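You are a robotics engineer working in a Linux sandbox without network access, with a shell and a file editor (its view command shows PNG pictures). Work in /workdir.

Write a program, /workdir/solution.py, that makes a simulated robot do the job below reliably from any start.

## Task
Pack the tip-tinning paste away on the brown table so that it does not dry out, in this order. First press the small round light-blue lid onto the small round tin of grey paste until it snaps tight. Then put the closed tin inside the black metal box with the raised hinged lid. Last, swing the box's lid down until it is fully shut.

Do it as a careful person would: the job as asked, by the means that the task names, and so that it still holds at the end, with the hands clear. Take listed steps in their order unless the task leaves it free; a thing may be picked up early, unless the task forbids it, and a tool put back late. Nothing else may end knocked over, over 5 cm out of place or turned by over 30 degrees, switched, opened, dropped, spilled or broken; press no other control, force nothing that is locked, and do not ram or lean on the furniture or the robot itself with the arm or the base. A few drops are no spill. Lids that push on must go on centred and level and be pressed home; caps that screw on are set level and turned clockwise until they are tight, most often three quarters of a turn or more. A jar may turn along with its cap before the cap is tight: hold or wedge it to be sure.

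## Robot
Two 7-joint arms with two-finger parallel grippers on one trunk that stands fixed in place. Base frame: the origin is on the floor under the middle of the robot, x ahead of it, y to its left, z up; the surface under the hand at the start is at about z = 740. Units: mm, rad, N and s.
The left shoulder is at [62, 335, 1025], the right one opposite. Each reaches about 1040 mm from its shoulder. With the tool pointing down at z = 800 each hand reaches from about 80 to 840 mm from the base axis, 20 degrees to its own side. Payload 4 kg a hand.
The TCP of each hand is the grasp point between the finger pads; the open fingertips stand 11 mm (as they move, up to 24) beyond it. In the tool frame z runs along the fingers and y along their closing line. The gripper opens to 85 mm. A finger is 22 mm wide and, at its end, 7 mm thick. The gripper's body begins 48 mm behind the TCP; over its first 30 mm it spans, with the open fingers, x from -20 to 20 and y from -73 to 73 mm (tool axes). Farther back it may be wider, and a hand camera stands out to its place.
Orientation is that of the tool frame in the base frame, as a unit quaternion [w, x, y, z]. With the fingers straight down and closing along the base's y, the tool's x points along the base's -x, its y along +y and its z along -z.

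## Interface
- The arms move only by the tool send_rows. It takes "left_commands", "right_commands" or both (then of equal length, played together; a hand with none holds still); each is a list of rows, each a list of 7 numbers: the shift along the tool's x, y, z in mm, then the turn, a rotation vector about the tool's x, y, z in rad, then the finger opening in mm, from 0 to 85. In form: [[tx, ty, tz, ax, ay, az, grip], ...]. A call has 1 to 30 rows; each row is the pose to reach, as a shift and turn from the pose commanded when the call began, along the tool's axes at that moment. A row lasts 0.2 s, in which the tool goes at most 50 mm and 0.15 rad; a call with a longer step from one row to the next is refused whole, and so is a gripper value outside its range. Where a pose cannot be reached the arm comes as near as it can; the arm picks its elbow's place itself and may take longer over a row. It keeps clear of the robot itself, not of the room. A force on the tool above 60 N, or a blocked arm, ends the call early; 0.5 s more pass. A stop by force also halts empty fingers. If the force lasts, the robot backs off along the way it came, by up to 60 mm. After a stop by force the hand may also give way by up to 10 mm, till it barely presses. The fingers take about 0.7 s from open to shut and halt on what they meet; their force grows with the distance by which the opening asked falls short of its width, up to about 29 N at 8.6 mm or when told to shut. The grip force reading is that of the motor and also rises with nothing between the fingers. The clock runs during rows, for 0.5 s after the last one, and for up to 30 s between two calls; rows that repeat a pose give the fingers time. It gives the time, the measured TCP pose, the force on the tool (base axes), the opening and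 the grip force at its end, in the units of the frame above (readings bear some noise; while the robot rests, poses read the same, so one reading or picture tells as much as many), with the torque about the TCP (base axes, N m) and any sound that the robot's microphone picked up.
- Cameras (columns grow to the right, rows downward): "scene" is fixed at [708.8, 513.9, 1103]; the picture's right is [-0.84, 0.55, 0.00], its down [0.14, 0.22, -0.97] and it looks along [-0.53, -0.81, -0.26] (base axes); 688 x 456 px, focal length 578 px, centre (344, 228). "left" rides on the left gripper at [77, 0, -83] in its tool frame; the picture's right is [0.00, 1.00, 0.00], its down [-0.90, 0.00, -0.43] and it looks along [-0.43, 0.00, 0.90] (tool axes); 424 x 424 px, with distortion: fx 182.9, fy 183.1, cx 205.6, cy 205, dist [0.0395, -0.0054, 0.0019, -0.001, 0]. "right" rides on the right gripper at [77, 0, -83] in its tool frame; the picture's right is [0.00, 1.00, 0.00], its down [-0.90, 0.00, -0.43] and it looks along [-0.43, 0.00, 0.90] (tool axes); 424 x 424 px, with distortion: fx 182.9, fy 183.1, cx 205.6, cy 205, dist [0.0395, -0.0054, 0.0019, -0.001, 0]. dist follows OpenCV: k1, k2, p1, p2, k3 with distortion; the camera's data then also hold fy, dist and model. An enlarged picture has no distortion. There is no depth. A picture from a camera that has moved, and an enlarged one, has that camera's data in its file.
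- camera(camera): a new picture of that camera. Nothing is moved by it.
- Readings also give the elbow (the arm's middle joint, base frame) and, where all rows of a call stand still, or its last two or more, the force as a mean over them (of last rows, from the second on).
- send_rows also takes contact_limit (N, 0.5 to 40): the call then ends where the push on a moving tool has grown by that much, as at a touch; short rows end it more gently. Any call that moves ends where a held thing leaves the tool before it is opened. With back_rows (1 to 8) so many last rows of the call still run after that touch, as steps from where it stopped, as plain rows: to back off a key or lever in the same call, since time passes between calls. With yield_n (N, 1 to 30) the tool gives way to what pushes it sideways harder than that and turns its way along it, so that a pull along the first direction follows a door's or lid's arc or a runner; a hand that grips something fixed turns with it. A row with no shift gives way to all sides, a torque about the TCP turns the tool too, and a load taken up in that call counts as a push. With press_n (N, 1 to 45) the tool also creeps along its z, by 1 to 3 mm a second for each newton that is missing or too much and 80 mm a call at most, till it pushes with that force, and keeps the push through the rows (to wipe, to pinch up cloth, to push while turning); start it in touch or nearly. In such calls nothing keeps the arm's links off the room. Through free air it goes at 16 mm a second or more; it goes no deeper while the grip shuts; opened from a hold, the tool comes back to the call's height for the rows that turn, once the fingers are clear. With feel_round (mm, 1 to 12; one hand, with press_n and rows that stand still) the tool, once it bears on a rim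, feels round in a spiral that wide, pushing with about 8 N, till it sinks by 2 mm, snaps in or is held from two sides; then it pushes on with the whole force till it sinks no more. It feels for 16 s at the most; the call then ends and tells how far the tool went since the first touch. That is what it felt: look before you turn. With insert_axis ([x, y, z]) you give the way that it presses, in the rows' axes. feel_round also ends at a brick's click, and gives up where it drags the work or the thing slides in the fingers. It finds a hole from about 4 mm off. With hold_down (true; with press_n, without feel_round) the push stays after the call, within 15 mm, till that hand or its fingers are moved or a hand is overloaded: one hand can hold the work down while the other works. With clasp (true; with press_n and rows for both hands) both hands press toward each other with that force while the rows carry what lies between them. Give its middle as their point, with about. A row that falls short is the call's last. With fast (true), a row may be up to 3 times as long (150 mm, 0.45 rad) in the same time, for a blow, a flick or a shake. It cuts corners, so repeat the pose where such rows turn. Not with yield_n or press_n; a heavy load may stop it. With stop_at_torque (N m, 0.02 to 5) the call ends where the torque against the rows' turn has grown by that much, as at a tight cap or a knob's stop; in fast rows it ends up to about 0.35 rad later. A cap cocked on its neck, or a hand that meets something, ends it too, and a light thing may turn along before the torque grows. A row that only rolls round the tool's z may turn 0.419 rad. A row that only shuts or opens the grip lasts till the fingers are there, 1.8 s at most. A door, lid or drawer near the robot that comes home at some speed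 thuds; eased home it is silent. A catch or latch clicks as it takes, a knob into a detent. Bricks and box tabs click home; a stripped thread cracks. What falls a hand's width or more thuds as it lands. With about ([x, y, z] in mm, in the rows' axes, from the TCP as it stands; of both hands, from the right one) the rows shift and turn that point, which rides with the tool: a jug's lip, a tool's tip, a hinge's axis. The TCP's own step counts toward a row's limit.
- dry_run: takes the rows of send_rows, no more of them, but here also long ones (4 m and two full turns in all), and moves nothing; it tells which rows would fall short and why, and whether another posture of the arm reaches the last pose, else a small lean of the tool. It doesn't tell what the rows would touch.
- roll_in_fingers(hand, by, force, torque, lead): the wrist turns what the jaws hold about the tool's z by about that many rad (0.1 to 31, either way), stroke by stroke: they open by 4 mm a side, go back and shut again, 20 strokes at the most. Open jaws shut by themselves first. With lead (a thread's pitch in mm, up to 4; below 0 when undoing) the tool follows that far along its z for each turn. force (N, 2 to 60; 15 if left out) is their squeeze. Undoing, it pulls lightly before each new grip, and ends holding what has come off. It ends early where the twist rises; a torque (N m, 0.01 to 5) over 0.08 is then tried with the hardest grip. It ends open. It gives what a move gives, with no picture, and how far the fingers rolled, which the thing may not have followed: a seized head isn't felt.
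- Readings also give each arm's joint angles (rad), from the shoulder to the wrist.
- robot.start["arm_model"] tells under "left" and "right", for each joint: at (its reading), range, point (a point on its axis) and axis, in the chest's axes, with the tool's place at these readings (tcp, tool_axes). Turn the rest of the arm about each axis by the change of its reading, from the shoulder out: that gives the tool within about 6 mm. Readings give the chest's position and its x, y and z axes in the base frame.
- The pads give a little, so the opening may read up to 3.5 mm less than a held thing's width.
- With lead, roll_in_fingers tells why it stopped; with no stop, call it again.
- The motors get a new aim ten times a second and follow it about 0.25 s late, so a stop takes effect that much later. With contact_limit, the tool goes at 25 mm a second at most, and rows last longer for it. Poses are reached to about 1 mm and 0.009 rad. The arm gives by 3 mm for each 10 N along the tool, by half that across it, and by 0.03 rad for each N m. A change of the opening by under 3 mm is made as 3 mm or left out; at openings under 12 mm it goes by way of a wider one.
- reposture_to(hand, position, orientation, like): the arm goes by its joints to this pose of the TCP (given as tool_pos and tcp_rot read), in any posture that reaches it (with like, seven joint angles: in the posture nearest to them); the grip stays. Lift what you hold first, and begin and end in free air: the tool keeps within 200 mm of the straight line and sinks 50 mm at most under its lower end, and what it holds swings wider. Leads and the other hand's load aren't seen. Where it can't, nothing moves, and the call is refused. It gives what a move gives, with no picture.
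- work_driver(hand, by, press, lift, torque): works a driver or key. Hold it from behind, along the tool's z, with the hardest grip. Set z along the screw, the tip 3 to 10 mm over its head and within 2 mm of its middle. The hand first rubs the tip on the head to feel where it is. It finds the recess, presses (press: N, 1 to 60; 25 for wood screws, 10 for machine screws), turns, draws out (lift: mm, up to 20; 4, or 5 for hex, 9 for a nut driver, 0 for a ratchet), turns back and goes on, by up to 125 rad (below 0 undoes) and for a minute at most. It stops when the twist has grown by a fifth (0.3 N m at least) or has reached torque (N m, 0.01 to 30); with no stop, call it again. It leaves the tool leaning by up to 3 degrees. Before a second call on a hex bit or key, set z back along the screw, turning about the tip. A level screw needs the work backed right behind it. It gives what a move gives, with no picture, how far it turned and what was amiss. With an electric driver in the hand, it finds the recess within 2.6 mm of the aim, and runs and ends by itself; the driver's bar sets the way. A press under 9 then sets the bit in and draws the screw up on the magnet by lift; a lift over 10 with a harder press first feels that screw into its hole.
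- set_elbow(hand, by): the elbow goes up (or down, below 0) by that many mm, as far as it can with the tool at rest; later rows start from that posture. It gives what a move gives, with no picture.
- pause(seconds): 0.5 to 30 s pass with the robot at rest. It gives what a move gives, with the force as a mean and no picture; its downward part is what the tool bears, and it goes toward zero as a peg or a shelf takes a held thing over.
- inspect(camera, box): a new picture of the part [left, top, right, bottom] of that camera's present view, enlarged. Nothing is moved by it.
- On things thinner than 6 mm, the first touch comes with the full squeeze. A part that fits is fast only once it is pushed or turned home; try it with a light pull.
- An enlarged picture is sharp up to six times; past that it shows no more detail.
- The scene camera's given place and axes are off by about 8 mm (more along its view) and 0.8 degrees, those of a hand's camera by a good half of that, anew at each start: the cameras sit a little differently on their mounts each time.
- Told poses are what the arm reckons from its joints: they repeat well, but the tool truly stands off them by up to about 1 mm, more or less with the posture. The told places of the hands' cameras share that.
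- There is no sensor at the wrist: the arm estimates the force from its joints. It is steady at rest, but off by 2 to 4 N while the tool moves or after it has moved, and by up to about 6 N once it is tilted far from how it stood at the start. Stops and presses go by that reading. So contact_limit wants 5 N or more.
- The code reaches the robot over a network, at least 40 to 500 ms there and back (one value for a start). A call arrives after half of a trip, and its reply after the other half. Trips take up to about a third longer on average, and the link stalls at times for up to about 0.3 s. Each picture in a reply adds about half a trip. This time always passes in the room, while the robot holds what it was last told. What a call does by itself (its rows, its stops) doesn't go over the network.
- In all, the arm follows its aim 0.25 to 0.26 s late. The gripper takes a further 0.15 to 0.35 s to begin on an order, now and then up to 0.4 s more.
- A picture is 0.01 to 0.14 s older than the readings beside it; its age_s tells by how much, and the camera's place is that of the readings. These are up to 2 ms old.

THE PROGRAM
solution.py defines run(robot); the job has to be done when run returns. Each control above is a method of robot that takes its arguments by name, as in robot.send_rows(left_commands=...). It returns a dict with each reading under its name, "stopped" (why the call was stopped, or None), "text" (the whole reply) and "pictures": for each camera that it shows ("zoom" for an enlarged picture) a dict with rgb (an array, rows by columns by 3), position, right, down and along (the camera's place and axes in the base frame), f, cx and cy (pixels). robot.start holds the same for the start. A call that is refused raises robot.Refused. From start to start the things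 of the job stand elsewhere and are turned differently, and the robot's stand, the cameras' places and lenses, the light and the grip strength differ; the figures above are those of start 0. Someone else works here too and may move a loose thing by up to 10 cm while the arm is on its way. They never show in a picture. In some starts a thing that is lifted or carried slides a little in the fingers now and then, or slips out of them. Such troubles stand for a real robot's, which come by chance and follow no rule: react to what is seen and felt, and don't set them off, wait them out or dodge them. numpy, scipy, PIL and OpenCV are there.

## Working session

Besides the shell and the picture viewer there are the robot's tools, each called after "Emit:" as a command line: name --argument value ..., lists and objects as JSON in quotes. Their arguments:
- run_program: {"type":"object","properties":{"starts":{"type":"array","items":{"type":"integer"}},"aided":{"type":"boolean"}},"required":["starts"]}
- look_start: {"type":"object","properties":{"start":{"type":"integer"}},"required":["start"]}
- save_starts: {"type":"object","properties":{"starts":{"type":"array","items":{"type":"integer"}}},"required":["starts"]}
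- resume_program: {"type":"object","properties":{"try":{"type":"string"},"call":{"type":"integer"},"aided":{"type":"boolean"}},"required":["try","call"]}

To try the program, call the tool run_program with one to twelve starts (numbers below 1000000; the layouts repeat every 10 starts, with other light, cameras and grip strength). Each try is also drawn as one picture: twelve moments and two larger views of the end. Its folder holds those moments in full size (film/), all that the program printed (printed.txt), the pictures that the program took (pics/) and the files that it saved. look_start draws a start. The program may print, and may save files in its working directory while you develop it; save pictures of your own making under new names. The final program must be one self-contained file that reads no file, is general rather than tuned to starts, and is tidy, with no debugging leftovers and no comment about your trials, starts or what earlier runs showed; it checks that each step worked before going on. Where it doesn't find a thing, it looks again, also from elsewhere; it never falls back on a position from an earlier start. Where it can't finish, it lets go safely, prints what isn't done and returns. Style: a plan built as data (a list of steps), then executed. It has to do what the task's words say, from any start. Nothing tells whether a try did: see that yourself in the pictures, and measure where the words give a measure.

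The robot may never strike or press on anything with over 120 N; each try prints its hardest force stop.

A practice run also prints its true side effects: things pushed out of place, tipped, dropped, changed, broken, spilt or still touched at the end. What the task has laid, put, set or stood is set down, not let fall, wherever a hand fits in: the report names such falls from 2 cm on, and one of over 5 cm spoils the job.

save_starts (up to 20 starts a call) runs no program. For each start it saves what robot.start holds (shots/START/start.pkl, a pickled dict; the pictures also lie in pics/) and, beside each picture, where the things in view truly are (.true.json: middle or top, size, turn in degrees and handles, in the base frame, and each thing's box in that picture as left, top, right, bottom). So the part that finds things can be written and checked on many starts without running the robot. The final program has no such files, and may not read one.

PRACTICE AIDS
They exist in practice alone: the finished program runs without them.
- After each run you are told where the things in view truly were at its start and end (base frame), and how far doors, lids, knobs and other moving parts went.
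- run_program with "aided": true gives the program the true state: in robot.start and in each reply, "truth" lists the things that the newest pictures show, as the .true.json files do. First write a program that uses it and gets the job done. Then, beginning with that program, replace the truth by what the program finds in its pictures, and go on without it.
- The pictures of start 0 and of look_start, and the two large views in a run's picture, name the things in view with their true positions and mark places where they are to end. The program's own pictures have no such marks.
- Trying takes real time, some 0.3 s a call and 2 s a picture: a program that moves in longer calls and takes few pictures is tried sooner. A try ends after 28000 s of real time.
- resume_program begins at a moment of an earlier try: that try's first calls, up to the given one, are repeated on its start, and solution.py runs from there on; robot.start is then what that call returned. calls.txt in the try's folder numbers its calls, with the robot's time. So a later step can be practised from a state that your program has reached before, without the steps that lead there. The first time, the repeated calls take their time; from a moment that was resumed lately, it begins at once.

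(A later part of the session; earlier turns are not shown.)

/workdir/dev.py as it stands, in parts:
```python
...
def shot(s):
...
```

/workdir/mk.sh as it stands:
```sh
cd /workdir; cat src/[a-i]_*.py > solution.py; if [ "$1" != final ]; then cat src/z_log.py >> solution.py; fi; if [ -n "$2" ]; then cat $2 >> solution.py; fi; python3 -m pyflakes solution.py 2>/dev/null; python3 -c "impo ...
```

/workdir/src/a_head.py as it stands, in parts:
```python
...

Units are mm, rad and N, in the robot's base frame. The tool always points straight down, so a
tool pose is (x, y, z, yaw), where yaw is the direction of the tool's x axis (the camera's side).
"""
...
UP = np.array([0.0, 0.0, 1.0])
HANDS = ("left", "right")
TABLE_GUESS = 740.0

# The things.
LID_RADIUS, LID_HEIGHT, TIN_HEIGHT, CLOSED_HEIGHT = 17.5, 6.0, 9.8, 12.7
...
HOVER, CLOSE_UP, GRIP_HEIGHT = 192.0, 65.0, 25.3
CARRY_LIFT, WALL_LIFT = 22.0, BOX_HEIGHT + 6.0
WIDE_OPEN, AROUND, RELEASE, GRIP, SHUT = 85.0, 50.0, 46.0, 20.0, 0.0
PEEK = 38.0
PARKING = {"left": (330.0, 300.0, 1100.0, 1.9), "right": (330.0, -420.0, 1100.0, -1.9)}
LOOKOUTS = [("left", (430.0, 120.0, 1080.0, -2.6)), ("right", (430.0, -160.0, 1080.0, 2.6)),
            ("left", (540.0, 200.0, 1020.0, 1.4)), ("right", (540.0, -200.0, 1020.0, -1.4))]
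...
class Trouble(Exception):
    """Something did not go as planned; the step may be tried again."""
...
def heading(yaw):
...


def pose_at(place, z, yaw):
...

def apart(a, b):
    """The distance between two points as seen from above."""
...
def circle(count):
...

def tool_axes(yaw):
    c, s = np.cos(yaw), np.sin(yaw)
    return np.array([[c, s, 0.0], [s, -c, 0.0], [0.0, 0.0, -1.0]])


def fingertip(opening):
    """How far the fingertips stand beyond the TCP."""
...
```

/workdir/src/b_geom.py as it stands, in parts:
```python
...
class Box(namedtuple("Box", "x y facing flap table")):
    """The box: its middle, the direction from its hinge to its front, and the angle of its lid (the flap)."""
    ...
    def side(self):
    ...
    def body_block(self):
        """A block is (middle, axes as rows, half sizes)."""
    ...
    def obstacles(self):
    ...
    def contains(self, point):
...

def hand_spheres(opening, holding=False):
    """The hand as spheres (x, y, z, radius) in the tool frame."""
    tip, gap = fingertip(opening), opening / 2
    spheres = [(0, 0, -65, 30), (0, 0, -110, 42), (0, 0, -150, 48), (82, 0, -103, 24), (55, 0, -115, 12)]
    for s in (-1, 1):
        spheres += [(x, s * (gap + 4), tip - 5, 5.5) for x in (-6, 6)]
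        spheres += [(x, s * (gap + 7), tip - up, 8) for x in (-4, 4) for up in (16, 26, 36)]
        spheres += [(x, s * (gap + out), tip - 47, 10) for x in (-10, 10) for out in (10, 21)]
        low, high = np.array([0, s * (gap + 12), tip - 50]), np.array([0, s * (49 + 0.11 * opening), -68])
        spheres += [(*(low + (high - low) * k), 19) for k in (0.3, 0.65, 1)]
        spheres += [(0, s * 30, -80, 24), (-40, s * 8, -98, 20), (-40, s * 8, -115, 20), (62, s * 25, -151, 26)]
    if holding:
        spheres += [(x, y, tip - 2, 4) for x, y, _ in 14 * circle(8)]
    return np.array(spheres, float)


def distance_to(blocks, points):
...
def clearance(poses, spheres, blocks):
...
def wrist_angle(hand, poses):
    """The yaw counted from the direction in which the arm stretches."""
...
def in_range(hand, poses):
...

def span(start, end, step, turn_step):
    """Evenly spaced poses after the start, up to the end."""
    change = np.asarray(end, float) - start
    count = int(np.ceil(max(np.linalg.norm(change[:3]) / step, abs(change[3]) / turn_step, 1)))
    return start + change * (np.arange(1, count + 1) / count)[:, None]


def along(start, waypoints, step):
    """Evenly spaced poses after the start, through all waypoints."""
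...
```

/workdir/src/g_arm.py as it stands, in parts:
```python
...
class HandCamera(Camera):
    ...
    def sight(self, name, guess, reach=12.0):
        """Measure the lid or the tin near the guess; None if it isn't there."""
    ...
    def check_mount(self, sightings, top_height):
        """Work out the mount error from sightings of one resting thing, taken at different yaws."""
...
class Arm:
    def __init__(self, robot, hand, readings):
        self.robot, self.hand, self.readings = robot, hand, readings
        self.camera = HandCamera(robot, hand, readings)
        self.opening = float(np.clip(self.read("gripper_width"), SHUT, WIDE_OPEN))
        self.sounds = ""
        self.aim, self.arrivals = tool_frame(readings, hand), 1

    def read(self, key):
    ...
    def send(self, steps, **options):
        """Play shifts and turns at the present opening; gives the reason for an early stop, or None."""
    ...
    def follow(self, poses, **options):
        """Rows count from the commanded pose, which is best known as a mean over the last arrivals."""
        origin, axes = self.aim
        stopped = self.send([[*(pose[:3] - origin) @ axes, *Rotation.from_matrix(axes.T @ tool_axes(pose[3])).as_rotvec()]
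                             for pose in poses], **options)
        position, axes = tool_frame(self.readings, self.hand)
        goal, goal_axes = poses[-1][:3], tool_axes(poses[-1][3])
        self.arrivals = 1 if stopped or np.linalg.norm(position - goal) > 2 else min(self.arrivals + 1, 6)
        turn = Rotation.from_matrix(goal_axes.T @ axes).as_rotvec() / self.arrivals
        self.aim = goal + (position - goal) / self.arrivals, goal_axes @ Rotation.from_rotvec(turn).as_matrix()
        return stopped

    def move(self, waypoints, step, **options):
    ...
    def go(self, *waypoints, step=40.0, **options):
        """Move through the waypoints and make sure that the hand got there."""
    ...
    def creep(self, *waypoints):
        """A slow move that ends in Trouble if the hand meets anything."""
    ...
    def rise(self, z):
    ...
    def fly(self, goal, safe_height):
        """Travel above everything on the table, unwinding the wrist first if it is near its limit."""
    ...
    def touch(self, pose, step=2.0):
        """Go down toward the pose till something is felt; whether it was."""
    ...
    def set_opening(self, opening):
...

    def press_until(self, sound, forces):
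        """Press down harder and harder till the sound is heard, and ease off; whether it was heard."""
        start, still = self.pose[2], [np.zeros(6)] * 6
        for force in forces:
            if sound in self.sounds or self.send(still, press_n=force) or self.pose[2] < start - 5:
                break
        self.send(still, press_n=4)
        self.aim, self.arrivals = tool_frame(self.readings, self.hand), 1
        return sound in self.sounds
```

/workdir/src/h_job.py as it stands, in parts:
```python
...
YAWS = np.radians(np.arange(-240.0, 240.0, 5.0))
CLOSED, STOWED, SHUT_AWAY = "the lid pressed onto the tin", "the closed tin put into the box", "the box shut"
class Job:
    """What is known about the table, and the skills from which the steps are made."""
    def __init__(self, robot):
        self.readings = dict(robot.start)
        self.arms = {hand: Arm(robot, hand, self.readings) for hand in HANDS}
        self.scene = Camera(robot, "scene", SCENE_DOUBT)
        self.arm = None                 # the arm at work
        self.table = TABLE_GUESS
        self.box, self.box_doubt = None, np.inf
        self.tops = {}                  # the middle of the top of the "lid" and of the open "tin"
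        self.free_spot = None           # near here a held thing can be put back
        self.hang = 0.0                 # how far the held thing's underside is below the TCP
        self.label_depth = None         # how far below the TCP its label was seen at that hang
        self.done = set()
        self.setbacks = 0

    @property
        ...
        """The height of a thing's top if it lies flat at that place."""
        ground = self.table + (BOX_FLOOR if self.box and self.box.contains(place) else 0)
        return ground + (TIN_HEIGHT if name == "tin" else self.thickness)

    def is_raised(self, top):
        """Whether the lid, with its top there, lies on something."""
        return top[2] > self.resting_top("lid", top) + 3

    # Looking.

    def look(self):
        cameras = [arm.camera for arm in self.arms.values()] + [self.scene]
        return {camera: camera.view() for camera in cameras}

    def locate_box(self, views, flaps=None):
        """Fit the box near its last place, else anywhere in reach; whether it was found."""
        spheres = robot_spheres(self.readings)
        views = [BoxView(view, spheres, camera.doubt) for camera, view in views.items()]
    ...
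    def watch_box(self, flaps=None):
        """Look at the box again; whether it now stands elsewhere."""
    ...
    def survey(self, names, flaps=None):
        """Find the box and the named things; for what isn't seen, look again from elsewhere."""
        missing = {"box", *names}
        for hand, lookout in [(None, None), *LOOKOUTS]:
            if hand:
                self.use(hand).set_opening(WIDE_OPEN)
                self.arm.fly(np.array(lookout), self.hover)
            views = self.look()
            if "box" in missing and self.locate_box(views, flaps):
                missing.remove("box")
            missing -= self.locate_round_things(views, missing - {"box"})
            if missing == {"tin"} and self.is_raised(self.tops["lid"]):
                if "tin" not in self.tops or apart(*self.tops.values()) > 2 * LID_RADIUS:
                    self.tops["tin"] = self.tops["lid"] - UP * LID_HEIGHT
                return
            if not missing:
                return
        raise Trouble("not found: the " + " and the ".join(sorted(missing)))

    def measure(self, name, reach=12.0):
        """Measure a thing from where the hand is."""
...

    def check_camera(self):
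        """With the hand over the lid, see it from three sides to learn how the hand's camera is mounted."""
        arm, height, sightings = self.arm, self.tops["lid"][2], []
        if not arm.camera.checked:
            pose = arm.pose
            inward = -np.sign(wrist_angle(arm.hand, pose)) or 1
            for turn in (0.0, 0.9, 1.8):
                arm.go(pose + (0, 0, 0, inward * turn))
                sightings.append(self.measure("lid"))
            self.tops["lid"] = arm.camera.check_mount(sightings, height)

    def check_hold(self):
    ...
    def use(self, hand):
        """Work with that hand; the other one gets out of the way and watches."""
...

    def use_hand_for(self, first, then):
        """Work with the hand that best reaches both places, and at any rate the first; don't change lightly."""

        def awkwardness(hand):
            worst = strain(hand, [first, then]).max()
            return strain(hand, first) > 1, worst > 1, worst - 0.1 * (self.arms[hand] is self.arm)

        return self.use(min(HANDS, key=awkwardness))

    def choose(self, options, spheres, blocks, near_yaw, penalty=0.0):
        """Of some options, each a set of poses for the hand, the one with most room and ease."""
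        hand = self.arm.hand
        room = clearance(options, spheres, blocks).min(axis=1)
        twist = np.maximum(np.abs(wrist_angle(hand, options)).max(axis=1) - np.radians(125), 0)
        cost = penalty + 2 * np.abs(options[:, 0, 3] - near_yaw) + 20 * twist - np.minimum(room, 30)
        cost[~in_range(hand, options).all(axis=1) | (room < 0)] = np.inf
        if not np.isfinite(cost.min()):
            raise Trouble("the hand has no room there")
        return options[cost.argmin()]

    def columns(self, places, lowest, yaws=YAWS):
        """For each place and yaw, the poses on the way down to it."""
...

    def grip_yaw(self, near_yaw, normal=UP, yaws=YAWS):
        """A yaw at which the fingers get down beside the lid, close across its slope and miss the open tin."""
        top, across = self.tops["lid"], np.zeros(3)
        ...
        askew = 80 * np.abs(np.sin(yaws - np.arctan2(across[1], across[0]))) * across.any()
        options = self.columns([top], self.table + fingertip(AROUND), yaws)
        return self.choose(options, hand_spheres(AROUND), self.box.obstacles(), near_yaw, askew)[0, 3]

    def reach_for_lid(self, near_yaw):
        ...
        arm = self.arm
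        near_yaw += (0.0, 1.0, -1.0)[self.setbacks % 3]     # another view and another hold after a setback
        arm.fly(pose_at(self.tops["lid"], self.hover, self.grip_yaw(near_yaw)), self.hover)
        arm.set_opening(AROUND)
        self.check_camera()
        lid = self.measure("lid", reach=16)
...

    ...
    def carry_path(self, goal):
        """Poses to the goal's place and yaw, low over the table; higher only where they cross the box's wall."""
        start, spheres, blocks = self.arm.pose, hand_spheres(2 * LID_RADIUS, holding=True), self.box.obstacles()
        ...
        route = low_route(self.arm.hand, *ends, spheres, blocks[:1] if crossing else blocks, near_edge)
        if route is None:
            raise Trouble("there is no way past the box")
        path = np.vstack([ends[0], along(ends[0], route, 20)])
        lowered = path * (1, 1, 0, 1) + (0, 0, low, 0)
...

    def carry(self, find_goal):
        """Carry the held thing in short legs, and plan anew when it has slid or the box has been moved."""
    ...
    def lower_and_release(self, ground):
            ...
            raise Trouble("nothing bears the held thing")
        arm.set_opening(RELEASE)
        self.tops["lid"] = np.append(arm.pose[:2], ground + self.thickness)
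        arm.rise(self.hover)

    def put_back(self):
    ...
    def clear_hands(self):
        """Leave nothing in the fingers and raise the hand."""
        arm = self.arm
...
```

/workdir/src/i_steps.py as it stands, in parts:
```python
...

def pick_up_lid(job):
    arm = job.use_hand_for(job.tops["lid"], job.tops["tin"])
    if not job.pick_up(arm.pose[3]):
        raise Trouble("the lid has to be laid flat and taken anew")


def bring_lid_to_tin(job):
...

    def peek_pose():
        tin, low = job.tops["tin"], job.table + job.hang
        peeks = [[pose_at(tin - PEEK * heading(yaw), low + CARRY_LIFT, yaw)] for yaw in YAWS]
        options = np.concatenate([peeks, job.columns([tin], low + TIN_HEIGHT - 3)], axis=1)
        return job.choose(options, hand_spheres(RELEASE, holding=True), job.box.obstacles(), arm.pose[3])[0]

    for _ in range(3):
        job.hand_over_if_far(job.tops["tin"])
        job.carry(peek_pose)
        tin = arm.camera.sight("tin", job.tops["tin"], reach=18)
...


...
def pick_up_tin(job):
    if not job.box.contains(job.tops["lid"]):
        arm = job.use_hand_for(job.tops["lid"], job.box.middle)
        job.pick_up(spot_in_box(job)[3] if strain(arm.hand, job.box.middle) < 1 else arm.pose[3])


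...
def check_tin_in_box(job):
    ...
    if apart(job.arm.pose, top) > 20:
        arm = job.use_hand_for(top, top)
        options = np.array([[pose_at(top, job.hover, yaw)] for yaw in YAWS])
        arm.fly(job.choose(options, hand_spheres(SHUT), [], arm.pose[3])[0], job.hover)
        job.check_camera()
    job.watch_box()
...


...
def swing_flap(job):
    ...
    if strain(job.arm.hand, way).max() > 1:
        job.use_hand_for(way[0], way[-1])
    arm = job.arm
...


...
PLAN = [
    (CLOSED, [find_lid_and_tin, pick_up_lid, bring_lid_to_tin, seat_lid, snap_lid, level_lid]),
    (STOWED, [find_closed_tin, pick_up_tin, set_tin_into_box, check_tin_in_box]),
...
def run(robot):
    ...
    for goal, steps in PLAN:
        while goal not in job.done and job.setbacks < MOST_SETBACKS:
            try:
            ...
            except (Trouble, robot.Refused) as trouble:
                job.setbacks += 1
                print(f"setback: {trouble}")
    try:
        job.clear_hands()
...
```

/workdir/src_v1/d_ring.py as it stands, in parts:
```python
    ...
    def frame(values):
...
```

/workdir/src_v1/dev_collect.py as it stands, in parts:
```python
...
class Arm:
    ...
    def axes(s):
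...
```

```bash
cd /workdir && cp -r src src_v2 && python3 - <<'E'
import re
def sub(f,a,b,n=1):
    s=open('src/'+f).read(); assert s.count(a)>=1,(f,a); assert n is None or s.count(a)==n,(f,a,s.count(a)); open('src/'+f,'w').write(s.replace(a,b))
sub('a_head.py','''Units are mm, rad and N, in the robot's base frame. The tool always points straight down, so a
tool pose is (x, y, z, yaw), where yaw is the direction of the tool's x axis (the camera's side).''',
'''Units are mm, rad and N, in the robot's base frame. The tool points down, so a tool pose is
(x, y, z, yaw), where yaw is the direction of the tool's x axis (the camera's side).''')
sub('a_head.py','PEEK = 38.0\n','''PEEK = 38.0                 # how far short of the tin the held lid stops, for the camera to see both
LEAN, DRAW = 0.44, 60.0     # how the hand leans, and how far it goes, to draw a thing out from beside the flap
''')
sub('a_head.py','''def tool_axes(yaw):
    c, s = np.cos(yaw), np.sin(yaw)
    return np.array([[c, s, 0.0], [s, -c, 0.0], [0.0, 0.0, -1.0]])
''','''def leaning(lean):
    """The turn about the fingers' closing line that tilts the tool's top toward the camera's side."""
    return Rotation.from_rotvec([0.0, -lean, 0.0]).as_matrix()


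def tool_axes(yaw, lean=0.0):
    c, s = np.cos(yaw), np.sin(yaw)
    return np.array([[c, s, 0.0], [s, -c, 0.0], [0.0, 0.0, -1.0]]) @ leaning(lean)
''')
sub('b_geom.py','def hand_spheres(opening, holding=False):\n    """The hand as spheres (x, y, z, radius) in the tool frame."""','def hand_spheres(opening, holding=False, lean=0.0):\n    """The hand as spheres (x, y, z, radius) in the frame of the upright tool."""')
sub('b_geom.py','''    return np.array(spheres, float)
''','''    spheres = np.array(spheres, float)
    return np.column_stack([spheres[:, :3] @ leaning(lean).T, spheres[:, 3]])
''')
sub('b_geom.py','''def span(start''','''def room_for(hand, options, spheres, blocks):
    """For each option, a set of poses, the least gap between the hand and the blocks."""
    return np.where(in_range(hand, options), clearance(options, spheres, blocks), -np.inf).min(axis=1)


def span(start''')
sub('g_arm.py','''        self.sounds = ""
''','''        self.lean, self.sounds = 0.0, ""
''')
sub('g_arm.py','''        stopped = self.send([[*(pose[:3] - origin) @ axes, *Rotation.from_matrix(axes.T @ tool_axes(pose[3])).as_rotvec()]
                             for pose in poses], **options)
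''','''        turns = Rotation.from_matrix([axes.T @ tool_axes(pose[3], self.lean) for pose in poses]).as_rotvec()
        stopped = self.send(np.column_stack([(poses[:, :3] - origin) @ axes, turns]), **options)
''')
sub('g_arm.py','poses[-1][:3], tool_axes(poses[-1][3])','poses[-1, :3], tool_axes(poses[-1, 3], self.lean)')
sub('g_arm.py','''    def press_until''','''    def set_lean(self, lean):
        pose = self.pose
        while self.lean != lean:
            self.lean = float(np.clip(lean, self.lean - 0.12, self.lean + 0.12))
            self.follow(pose[None])

    def press_until''')

sub('h_job.py','''        self.setbacks = 0
''','''        self.setbacks = []
        self.stuck = False              # the same setback has come twice in a row
''')
sub('h_job.py','''    # Looking.
''','''    def note_setback(self, trouble):
        print(f"setback: {trouble}")
        self.stuck = self.setbacks[-1:] == [str(trouble)]
        self.setbacks.append(str(trouble))

    # Looking.
''')
sub('h_job.py','''        missing = {"box", *names}
        for hand, lookout in [(None, None), *LOOKOUTS]:
''','''        missing, first = {"box", *names}, len(self.setbacks) % len(LOOKOUTS)
        lookouts = [(None, None)] * (not self.stuck) + LOOKOUTS[first:] + LOOKOUTS[:first]
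        self.stuck = False
        for hand, lookout in lookouts:
''')
sub('h_job.py','''    def check_camera(self):
        """With the hand over the lid, see it from three sides to learn how the hand's camera is mounted."""
        arm, height, sightings = self.arm, self.tops["lid"][2], []
        if not arm.camera.checked:
            pose = arm.pose
            inward = -np.sign(wrist_angle(arm.hand, pose)) or 1
            for turn in (0.0, 0.9, 1.8):
                arm.go(pose + (0, 0, 0, inward * turn))
                sightings.append(self.measure("lid"))
            self.tops["lid"] = arm.camera.check_mount(sightings, height)
''','''    def check_camera(self, name):
        """With the hand over a thing, see it from three sides to learn how the hand's camera is mounted."""
        arm, start, height = self.arm, self.arm.pose, self.tops[name][2]
        if arm.camera.checked:
            return
        sightings, inward = [self.measure(name)], -np.sign(wrist_angle(arm.hand, start)) or 1
        for pose in start + np.outer([0.9, 1.8, -0.9, 2.7], [0, 0, 0, inward]):
            if in_range(arm.hand, pose):
                arm.go(pose)
                sightings += filter(None, [arm.camera.sight(name, self.tops[name])])
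            if len(sightings) == 3:
                self.tops[name] = arm.camera.check_mount(sightings, height)
                return
        raise Trouble(f"the {name} doesn't show from three sides")
''')
sub('h_job.py','self.check_camera()','self.check_camera("lid")')
sub('i_steps.py','job.check_camera()','job.check_camera("lid")')
sub('h_job.py','''    def use_hand_for(self, first, then):
        """Work with the hand that''','''    def hand_for(self, first, then):
        """The hand that''')
sub('h_job.py','return self.use(min(HANDS, key=awkwardness))','return min(HANDS, key=awkwardness)')
sub('h_job.py','''        room = clearance(options, spheres, blocks).min(axis=1)
''','''        room = room_for(hand, options, spheres, blocks)
''')
sub('h_job.py','''        cost[~in_range(hand, options).all(axis=1) | (room < 0)] = np.inf
        if not np.isfinite(cost.min()):
            raise Trouble("the hand has no room there")
        return options[cost.argmin()]
''','''        if room.max() < 0:
            raise Trouble("the hand has no room there")
        return options[np.where(room < 0, np.inf, cost).argmin()]
''')
sub('h_job.py','''    def grip_yaw(self''','''    def ways_to_grip(self, yaws=YAWS):
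        """The options, the hand's shape and the obstacles for getting the fingers down beside the lid."""
        options = self.columns([self.tops["lid"]], self.table + fingertip(AROUND), yaws)
        return options, hand_spheres(AROUND), self.box.obstacles()

    def ways_to_seat(self):
        """The same for stopping short of the tin with the lid in hand, and then lowering it onto the tin."""
        tin, low = self.tops["tin"], self.table + GRIP_HEIGHT
        peeks = [[pose_at(tin - PEEK * heading(yaw), low + CARRY_LIFT, yaw)] for yaw in YAWS]
        options = np.concatenate([peeks, self.columns([tin], low + TIN_HEIGHT - 3)], axis=1)
        return options, hand_spheres(RELEASE, holding=True), self.box.obstacles()

    def ways_to_draw(self, name):
        """The same for leaning the hand, getting down at some distance and going in level to the thing."""
        top, low = self.tops[name], self.table + GRIP_HEIGHT
        options = []
        for yaw in YAWS:
            inward = [pose_at(top + out * heading(yaw), low, yaw) for out in np.linspace(DRAW, 2, 6)]
            options.append(np.vstack([self.columns([inward[0]], low, [yaw])[0], inward]))
        blocks = self.box.obstacles()
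        for other in set(self.tops) - {name} if CLOSED not in self.done else ():
            if apart(self.tops[other], top) > 2 * LID_RADIUS:
                blocks.append((self.tops[other], np.eye(3), np.full(3, LID_RADIUS)))
        return np.array(options), hand_spheres(AROUND, holding=True, lean=LEAN), blocks

    def draw_out(self, name):
        """Slide a thing away from the flap, with the hand leaning so that it gets there."""
        arm = self.arm
        way = self.choose(*self.ways_to_draw(name), arm.pose[3])
        arm.fly(pose_at(way[0], self.hover, way[0, 3]), self.hover)
        arm.set_opening(AROUND)
        self.check_camera(name)
        self.measure(name, reach=16)
        self.watch_box()
        way = self.choose(*self.ways_to_draw(name), way[0, 3])
        outside, inside, yaw = way[0], way[-1], way[0, 3]
        arm.go(pose_at(outside, self.hover, yaw))
        arm.set_lean(LEAN)
        arm.creep(pose_at(outside, outside[2] + 12, yaw))
        if not arm.touch(pose_at(outside, outside[2] - 14, yaw)):
            raise Trouble("the fingers didn't find the table")
        outside[2] = inside[2] = arm.pose[2] + 4
        arm.go(outside)
        try:
            arm.creep(inside)
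            arm.set_opening(GRIP)
        finally:
            arm.move([outside], 10.0, contact_limit=15)
            arm.set_opening(AROUND)
        self.tops[name] = np.append(outside[:2], self.tops[name][2])
        self.clear_hands()
        self.measure(name, reach=16)

    def grip_yaw(self''')
sub('h_job.py','''        options = self.columns([top], self.table + fingertip(AROUND), yaws)
        return self.choose(options, hand_spheres(AROUND), self.box.obstacles(), near_yaw, askew)[0, 3]
''','''        return self.choose(*self.ways_to_grip(yaws), near_yaw, askew)[0, 3]
''')
sub('h_job.py','[self.setbacks % 3]     #','[len(self.setbacks) % 3]     #')
sub('h_job.py','''        """Poses to the goal's place and yaw, low over the table; higher only where they cross the box's wall."""''','''        """Poses to the goal's place and yaw: low over the table, and higher only where they must cross the box."""''')
sub('h_job.py','''        if route is None:
            raise Trouble("there is no way past the box")
''','''        if route is None:
            return along(start, [*(pose_at(end, self.hover, end[3]) for end in ends), ends[1]], 20)
''')
sub('h_job.py','''        arm.rise(self.hover)
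''' ,'''        arm.rise(self.hover)
''',None)
s=open('src/h_job.py').read()
assert s.endswith("            arm.set_opening(RELEASE)\n        arm.rise(self.hover)\n")
open('src/h_job.py','w').write(s+"        arm.set_lean(0.0)\n")
sub('h_job.py','"""Leave nothing in the fingers and raise the hand."""','"""Leave nothing in the fingers, and raise the hand upright."""')

sub('i_steps.py','''def pick_up_lid(job):
    arm = job.use_hand_for(job.tops["lid"], job.tops["tin"])
''','''def make_room(job, name, partner, ways):
    """Draw a thing out if it lies too near to the flap for the upright hand."""
    hand = job.hand_for(job.tops[name], partner)
    for _ in range(2):
        if not job.box.contains(job.tops[name]) and room_for(hand, *ways()).max() < 4:
            job.use(hand)
            job.draw_out(name)


def make_room_at_tin(job):
    make_room(job, "tin", job.tops["lid"], job.ways_to_seat)


def pick_up_lid(job):
    make_room(job, "lid", job.tops["tin"], job.ways_to_grip)
    arm = job.use(job.hand_for(job.tops["lid"], job.tops["tin"]))
''')
sub('i_steps.py','''
    def peek_pose():
        tin, low = job.tops["tin"], job.table + job.hang
        peeks = [[pose_at(tin - PEEK * heading(yaw), low + CARRY_LIFT, yaw)] for yaw in YAWS]
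        options = np.concatenate([peeks, job.columns([tin], low + TIN_HEIGHT - 3)], axis=1)
        return job.choose(options, hand_spheres(RELEASE, holding=True), job.box.obstacles(), arm.pose[3])[0]

''','')
sub('i_steps.py','job.carry(peek_pose)','job.carry(lambda: job.choose(*job.ways_to_seat(), arm.pose[3])[0])')
sub('i_steps.py','''        arm = job.use_hand_for(job.tops["lid"], job.box.middle)
''','''        make_room(job, "lid", job.box.middle, job.ways_to_grip)
        arm = job.use(job.hand_for(job.tops["lid"], job.box.middle))
''')
sub('i_steps.py','job.use_hand_for(top, top)','job.use(job.hand_for(top, top))')
sub('i_steps.py','job.use_hand_for(way[0], way[-1])','job.use(job.hand_for(way[0], way[-1]))')
sub('i_steps.py','[find_lid_and_tin, pick_up_lid,','[find_lid_and_tin, make_room_at_tin, pick_up_lid,')
sub('i_steps.py','job.setbacks < MOST','len(job.setbacks) < MOST')
sub('i_steps.py','''                job.setbacks += 1
                print(f"setback: {trouble}")
''','''                job.note_setback(trouble)
''')
E
sh mk.sh
cat > t1.py <<'E'
exec(open('dev.py').read())
exec(open('src/g_arm.py').read());exec(open('src/h_job.py').read())
st,T=shot(8)
class R: start=st
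j=Job(R); j.box=Box(637,62,np.radians(42),np.radians(100),740); j.arm=j.arms['left']
for facing in (42,0,180,90):
  j.box=b=Box(500,62,np.radians(facing),np.radians(100),740)
  for name,ways in (('lid',j.ways_to_grip),('tin',j.ways_to_seat)):
    print(facing,name)
    for a in range(-150,151,20):
        row=''
        for s in range(-160,161,20):
            p=b.middle+b.front*a+b.side*s+UP*6
            if distance_to([b.body_block()],p)<18: row+='   #   '; continue
            j.tops={name:p}
            r=room_for('left',*ways()).max()
            row+= '   .   ' if r>=4 else '%3d/%3d'%(max(r,-99),max(room_for('left',*j.ways_to_draw(name)).max(),-99))
        print(row)
  if facing==0: break
E
python3 t1.py
```

```text
1429 solution.py
42 lid
   .      .      .      .      .      .      .      .      .      .      .      .      .      .      .      .      .   
   .      .      .      .      .      .      .     3/ 47  3/ 47  3/ 47   .      .      .      .      .      .      .   
   .      .      .      .     0/ 32 -3/ 28 -3/ 28 -3/ 28 -3/ 28 -3/ 28 -3/ 28 -3/ 28  0/ 32   .      .      .      .   
   .      .      .     0/ 31-16/ 15-23/  8-23/  8-23/  8-23/  8-23/  8-23/  8-23/  8-16/ 16  0/ 31   .      .      .   
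   .      .      .    -3/ 23-23/  6-42/ -9-42/-11-42/-11-42/-11-42/-11-42/-11-42/ -9-24/  3 -4/ 21   .      .      .   
   .      .      .     0/ 18-18/ -1   #      #      #      #      #      #      #   -18/ -1  0/ 18   .      .      .   
   .      .      .      .    -2/ -1   #      #      #      #      #      #      #    -2/ -2   .      .      .      .   
   .      .      .      .     0/ -2   #      #      #      #      #      #      #     0/ -2   .      .      .      .   
   .      .      .      .     1/ -2   #      #      #      #      #      #      #     1/ -2   .      .      .      .   
   .      .      .      .      .      #      #      #      #      #      #      #      .      .      .      .      .   
   .      .      .      .      .      #      #      #      #      #      #      #      .      .      .      .      .   
   .      .      .      .      .      .      .     1/ -2  1/ -2  1/ -2   .      .      .      .      .      .      .   
   .      .      .      .      .      .      .      .      .      .      .      .      .      .      .      .      .   
-99/-99   .      .      .      .      .      .      .      .      .      .      .      .      .      .      .      .   
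-99/-99   .      .      .      .      .      .      .      .      .      .      .      .      .      .      .      .   
-99/-99-99/ 78   .      .      .      .      .      .      .      .      .      .      .      .      .      .      .   
42 tin
   .      .      .      .      .      .      .      .      .      .      .      .      .      .      .      .      .   
   .      .      .      .      .      .     3/ 47 -2/ 47 -6/ 47 -3/ 47  2/ 47   .      .      .      .      .      .   
   .      .      .      .     0/ 32 -5/ 28-14/ 28-17/ 28-17/ 28-17/ 28-15/ 28 -5/ 28  0/ 32   .      .      .      .   
   .      .      .     0/ 31-15/ 15-22/  8-22/  8-22/  8-22/  8-22/  8-22/  8-22/  8-15/ 16  0/ 31   .      .      .   
   .      .      .    -3/ 23-23/  6-42/ -9-42/-11-42/-11-42/-11-42/-11-42/-11-42/ -9-24/  3 -4/ 21   .      .      .   
   .      .      .     0/ 18-16/ -1   #      #      #      #      #      #      #   -16/ -1  0/ 18   .      .      .   
   .      .      .      .    -3/ -1   #      #      #      #      #      #      #    -2/ -2   .      .      .      .   
   .      .      .      .     0/ -2   #      #      #      #      #      #      #     2/ -2   .      .      .      .   
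   .      .      .      .     0/ -2   #      #      #      #      #      #      #     2/ -2   .      .      .      .   
   .      .      .      .     2/ -1   #      #      #      #      #      #      #     2/ -1   .      .      .      .   
   .      .      .      .     2/  0   #      #      #      #      #      #      #     3/  0   .      .      .      .   
   .      .      .      .      .     3/  0  2/  0  2/ -2  2/ -2  2/ -2  2/  0  3/  0   .      .      .      .      .   
   .      .      .      .      .      .      .      .      .      .      .      .      .      .      .      .      .   
-99/-99   .      .      .      .      .      .      .      .      .      .      .      .      .      .      .      .   
-99/-99   .      .      .      .      .      .      .      .      .      .      .      .      .      .      .      .   
-99/-99-99/ 78   .      .      .      .      .      .      .      .      .      .      .      .      .      .      .   
0 lid
   .      .      .      .      .      .      .      .      .      .      .      .      .      .      .      .      .   
   .      .      .      .      .      .      .     2/ 48  2/ 48  2/ 48  2/ 48   .      .      .      .      .      .   
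   .      .      .      .     0/ 32 -3/ 28 -3/ 28 -3/ 28 -3/ 28 -3/ 28 -3/ 28 -3/ 28  0/ 30   .      .      .      .   
   .      .      .     0/ 31-16/ 16-23/  8-23/  8-23/  8-23/  8-23/  8-23/  8-23/  8-16/ 15  0/ 31   .      .      .   
   .      .      .    -4/ 23-24/  6-42/ -9-42/-11-42/-11-42/-11-42/-11-42/-11-42/ -9-24/  6 -4/ 23   .      .      .   
   .      .      .     0/ 18-18/  0   #      #      #      #      #      #      #   -18/  0  0/ 18   .      .      .   
   .      .      .      .    -2/ -1   #      #      #      #      #      #      #    -2/ -1   .      .      .      .   
   .      .      .      .     0/ -2   #      #      #      #      #      #      #     0/ -2   .      .      .      .   
   .      .      .      .     1/ -2   #      #      #      #      #      #      #     1/ -2   .      .      .      .   
   .      .      .      .      .      #      #      #      #      #      #      #      .      .      .      .      .   
   .      .      .      .      .      #      #      #      #      #      #      #      .      .      .      .      .   
   .      .      .      .      .      .      .     1/ -2  1/ -2  1/ -2   .      .      .      .      .      .      .   
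   .      .      .      .      .      .      .      .      .      .      .      .      .      .      .      .      .   
   .      .      .      .      .      .      .      .      .      .      .      .      .      .      .      .      .   
-99/-99-99/-99   .      .      .      .      .      .      .      .      .      .      .      .      .      .      .   
-99/-99-99/-99-99/-99   .      .      .      .      .      .      .      .      .      .      .      .      .      .   
0 tin
   .      .      .      .      .      .      .      .      .      .      .      .      .      .      .      .      .   
   .      .      .      .      .      .     1/ 48 -2/ 48 -6/ 48 -2/ 48  1/ 48   .      .      .      .      .      .   
   .      .      .      .     0/ 32 -7/ 28-15/ 28-18/ 28-18/ 28-18/ 28-15/ 28 -7/ 28  0/ 30   .      .      .      .   
   .      .      .     0/ 31-15/ 16-22/  8-22/  8-22/  8-22/  8-22/  8-22/  8-22/  8-15/ 15  0/ 31   .      .      .   
   .      .      .    -4/ 23-24/  6-42/ -9-42/-11-42/-11-42/-11-42/-11-42/-11-42/ -9-24/  6 -4/ 23   .      .      .   
   .      .      .     0/ 18-16/  0   #      #      #      #      #      #      #   -16/  0  0/ 18   .      .      .   
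   .      .      .      .    -1/ -1   #      #      #      #      #      #      #    -2/ -1   .      .      .      .   
   .      .      .      .     2/ -2   #      #      #      #      #      #      #     2/ -2   .      .      .      .   
   .      .      .      .     2/ -2   #      #      #      #      #      #      #     2/ -2   .      .      .      .   
   .      .      .      .     2/ -1   #      #      #      #      #      #      #     2/ -1   .      .      .      .   
   .      .      .      .     3/  0   #      #      #      #      #      #      #     3/  0   .      .      .      .   
   .      .      .      .      .     2/  0  2/  1  2/ -2  2/ -2  2/ -2  2/  1  3/  0   .      .      .      .      .   
   .      .      .      .      .      .      .      .      .      .      .      .      .      .      .      .      .   
   .      .      .      .      .      .      .      .      .      .      .      .      .      .      .      .      .   
-99/-99-99/-99   .      .      .      .      .      .      .      .      .      .      .      .      .      .      .   
-99/-99-99/-99-99/-99   .      .      .      .      .      .      .      .      .      .      .      .      .      .   
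```

```bash
cd /workdir && cat > ed.py <<'E'
def sub(f,a,b,n=1):
    s=open('/workdir/src/'+f).read(); assert s.count(a)>=1,(f,a); assert n is None or s.count(a)==n,(f,a,s.count(a)); open('/workdir/src/'+f,'w').write(s.replace(a,b))
E
python3 - <<'E'
from ed import sub
sub('a_head.py','LEAN, DRAW = 0.44, 60.0 ','LEAN, DRAW = 0.55, 60.0 ')
sub('a_head.py','PARKING = {','TIGHT, TIGHTEST = 4.0, -3.0  # gaps to the box; the spheres that stand for the hand are a little too large\nPARKING = {')
sub('b_geom.py','''    if holding:
        spheres += [(x, y, tip - 2, 4) for x, y, _ in 14 * circle(8)]
    spheres = np.array(spheres, float)
    return np.column_stack([spheres[:, :3] @ leaning(lean).T, spheres[:, 3]])
''','''    spheres = np.array(spheres, float)
    spheres[:, :3] = spheres[:, :3] @ leaning(lean).T
    return np.vstack([spheres, [(x, y, tip - 2, 4) for x, y, _ in 14 * circle(8)]]) if holding else spheres
''')
sub('h_job.py','np.linspace(DRAW, 2, 6)','np.linspace(DRAW, 4.5, 6)')
sub('h_job.py','room.max() < 0:','room.max() < TIGHTEST:')
sub('h_job.py','''        return options[np.where(room < 0, np.inf, cost).argmin()]''','''        return options[np.where(room < min(room.max(), TIGHT), np.inf, cost).argmin()]''')
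sub('i_steps.py','''        if not job.box.contains(job.tops[name]) and room_for(hand, *ways()).max() < 4:
''','''        upright, leaned = (room_for(hand, *option).max() for option in (ways(), job.ways_to_draw(name)))
        if upright < TIGHT and leaned >= TIGHTEST:
''')
E
sh mk.sh; python3 t1.py | head -34
```

```text
1430 solution.py
42 lid
   .      .      .      .      .      .      .      .      .      .      .      .      .      .      .      .      .   
   .      .      .      .      .      .      .     3/ 61  3/ 61  3/ 61   .      .      .      .      .      .      .   
   .      .      .      .     0/ 46 -3/ 42 -3/ 42 -3/ 42 -3/ 42 -3/ 42 -3/ 42 -3/ 42  0/ 46   .      .      .      .   
   .      .      .     0/ 43-16/ 29-23/ 22-23/ 22-23/ 22-23/ 22-23/ 22-23/ 22-23/ 22-16/ 30  0/ 43   .      .      .   
   .      .      .    -3/ 31-23/ 15-42/  3-42/  2-42/  2-42/  2-42/  2-42/  2-42/  3-24/ 15 -4/ 31   .      .      .   
   .      .      .     0/ 26-18/  7   #      #      #      #      #      #      #   -18/  7  0/ 22   .      .      .   
   .      .      .      .    -2/  6   #      #      #      #      #      #      #    -2/  2   .      .      .      .   
   .      .      .      .     0/  4   #      #      #      #      #      #      #     0/  2   .      .      .      .   
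   .      .      .      .     1/  4   #      #      #      #      #      #      #     1/  4   .      .      .      .   
   .      .      .      .      .      #      #      #      #      #      #      #      .      .      .      .      .   
   .      .      .      .      .      #      #      #      #      #      #      #      .      .      .      .      .   
   .      .      .      .      .      .      .     1/  4  1/  4  1/  4   .      .      .      .      .      .      .   
   .      .      .      .      .      .      .      .      .      .      .      .      .      .      .      .      .   
-99/ 39   .      .      .      .      .      .      .      .      .      .      .      .      .      .      .      .   
-99/-99   .      .      .      .      .      .      .      .      .      .      .      .      .      .      .      .   
-99/-99-99/ 84   .      .      .      .      .      .      .      .      .      .      .      .      .      .      .   
42 tin
   .      .      .      .      .      .      .      .      .      .      .      .      .      .      .      .      .   
   .      .      .      .      .      .     3/ 61 -2/ 61 -6/ 61 -3/ 61  2/ 61   .      .      .      .      .      .   
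   .      .      .      .     0/ 46 -5/ 42-14/ 42-17/ 42-17/ 42-17/ 42-15/ 42 -5/ 42  0/ 46   .      .      .      .   
   .      .      .     0/ 43-15/ 29-22/ 22-22/ 22-22/ 22-22/ 22-22/ 22-22/ 22-22/ 22-15/ 30  0/ 43   .      .      .   
   .      .      .    -3/ 31-23/ 15-42/  3-42/  2-42/  2-42/  2-42/  2-42/  2-42/  3-24/ 15 -4/ 31   .      .      .   
   .      .      .     0/ 26-16/  7   #      #      #      #      #      #      #   -16/  7  0/ 22   .      .      .   
   .      .      .      .    -3/  6   #      #      #      #      #      #      #    -2/  2   .      .      .      .   
   .      .      .      .     0/  4   #      #      #      #      #      #      #     2/  2   .      .      .      .   
   .      .      .      .     0/  4   #      #      #      #      #      #      #     2/  4   .      .      .      .   
   .      .      .      .     2/  6   #      #      #      #      #      #      #     2/  6   .      .      .      .   
   .      .      .      .     2/  7   #      #      #      #      #      #      #     3/  7   .      .      .      .   
   .      .      .      .      .     3/  7  2/  6  2/  4  2/  4  2/  4  2/  6  3/  7   .      .      .      .      .   
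   .      .      .      .      .      .      .      .      .      .      .      .      .      .      .      .      .   
-99/ 39   .      .      .      .      .      .      .      .      .      .      .      .      .      .      .      .   
-99/-99   .      .      .      .      .      .      .      .      .      .      .      .      .      .      .      .   
-99/-99-99/ 84   .      .      .      .      .      .      .      .      .      .      .      .      .      .      .   
```

```bash
cd /workdir && python3 - <<'E'
from ed import sub
sub('h_job.py','''        top, low = self.tops[name], self.table + GRIP_HEIGHT
        options = []
        for yaw in YAWS:
''','''        top, low = self.tops[name], self.table + GRIP_HEIGHT
        options = []
        for yaw in YAWS[top[0] + DRAW * np.cos(YAWS) > min(top[0], NEAR_EDGE)]:
''')
sub('a_head.py','TABLE_GUESS = 740.0\n','TABLE_GUESS = 740.0\nNEAR_EDGE = 320.0           # nothing is moved nearer to the robot than this, lest it leave the table\n')
E
sh mk.sh
```

```text
1431 solution.py
```

Emit:
run_program --starts '[38,48]'

```text
start 38: the program ran to its end; ended at 189 s after 142 calls; force stops 0; side effects: none; picture: runs/011_start38/film.png
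truly, at the start (base frame, mm): tip tinner tin middle [442.0, 232.0, 745.0], turned 106.0 degrees; stencil tin middle [637.0, 62.0, 761.0], turned 132.0 degrees; stencil tin lid middle [592.0, 22.0, 831.0], turned to 100.0 degrees (shut 0.0, open 110.0); tip tinner lid middle [530.0, 100.0, 743.0], turned -90.0 degrees; microfibre cloth middle [753.0, -152.0, 743.0], its own corners [[655.0, -59.0, 743.0], [659.0, -245.0, 743.0], [845.0, -242.0, 743.0], [841.0, -57.0, 743.0]], 100% lying open; flat precision screwdriver middle [806.0, -6.0, 746.0], turned 14.0 degrees; phone mainboard middle [685.0, -366.0, 746.0], turned -89.0 degrees; board tray middle [715.0, -365.0, 747.0], turned -88.0 degrees; cross precision screwdriver middle [821.0, 40.0, 746.0], turned -6.0 degrees; phone mainboard middle [750.0, -364.0, 746.0], turned -86.0 degrees; cotton swab middle [738.0, 229.0, 742.0], turned -138.0 degrees
truly, at the end (base frame, mm): stencil tin middle [637.0, 62.0, 761.0], turned 132.0 degrees; stencil tin lid middle [638.0, 62.0, 783.0], turned to -0.0 degrees (shut 0.0, open 110.0); tip tinner lid middle [638.0, 56.0, 754.0], turned -69.0 degrees; cross precision screwdriver middle [821.0, 40.0, 746.0], turned -6.0 degrees; cotton swab middle [776.0, 168.0, 742.0], turned -96.0 degrees; flat precision screwdriver middle [806.0, -6.0, 746.0], turned 14.0 degrees; cotton swab middle [738.0, 229.0, 742.0], turned -138.0 degrees; toothbrush middle [880.0, 200.0, 748.0], turned -82.0 degrees; microfibre cloth middle [753.0, -152.0, 743.0], its own corners [[655.0, -59.0, 743.0], [659.0, -245.0, 743.0], [845.0, -242.0, 743.0], [841.0, -57.0, 743.0]], 100% lying open; mobile phone middle [810.0, 370.0, 746.0], turned -78.0 degrees; higher capacity phone battery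 middle [688.0, 470.0, 742.0], turned -121.0 degrees
truly, parts that move: stencil tin lid turns from 0 (shut) to 110 (open) degrees: 100 at the start, -0 to 100 on the way, -0 at the end
done: the lid pressed onto the tin
done: the closed tin put into the box
done: the box shut

start 48: the program ran to its end; ended at 175 s after 146 calls; force stops 0; side effects: none; picture: runs/011_start48/film.png
truly, at the start (base frame, mm): tip tinner tin middle [442.0, 232.0, 745.0], turned 106.0 degrees; stencil tin middle [637.0, 62.0, 761.0], turned 132.0 degrees; stencil tin lid middle [592.0, 22.0, 831.0], turned to 100.0 degrees (shut 0.0, open 110.0); higher capacity phone battery middle [688.0, 470.0, 742.0], turned -121.0 degrees; tip tinner lid middle [530.0, 100.0, 743.0], turned -90.0 degrees; cotton swab middle [738.0, 229.0, 742.0], turned -138.0 degrees
truly, at the end (base frame, mm): stencil tin middle [637.0, 62.0, 761.0], turned 132.0 degrees; stencil tin lid middle [638.0, 62.0, 783.0], turned to -0.0 degrees (shut 0.0, open 110.0); tip tinner lid middle [638.0, 56.0, 754.0], turned -55.0 degrees; cross precision screwdriver middle [821.0, 40.0, 746.0], turned -6.0 degrees; cotton swab middle [776.0, 168.0, 742.0], turned -96.0 degrees; flat precision screwdriver middle [806.0, -6.0, 746.0], turned 14.0 degrees; cotton swab middle [738.0, 229.0, 742.0], turned -138.0 degrees; cotton swab middle [812.0, 200.0, 742.0], turned -66.0 degrees; toothbrush middle [880.0, 200.0, 748.0], turned -82.0 degrees; microfibre cloth middle [753.0, -152.0, 743.0], its own corners [[655.0, -59.0, 743.0], [659.0, -245.0, 743.0], [845.0, -242.0, 743.0], [841.0, -57.0, 743.0]], 100% lying open; mobile phone middle [810.0, 370.0, 746.0], turned -78.0 degrees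; higher capacity phone battery middle [688.0, 470.0, 742.0], turned -121.0 degrees
truly, parts that move: stencil tin lid turns from 0 (shut) to 110 (open) degrees: 100 at the start, -0 to 100 on the way, -0 at the end
done: the lid pressed onto the tin
done: the closed tin put into the box
done: the box shut
```

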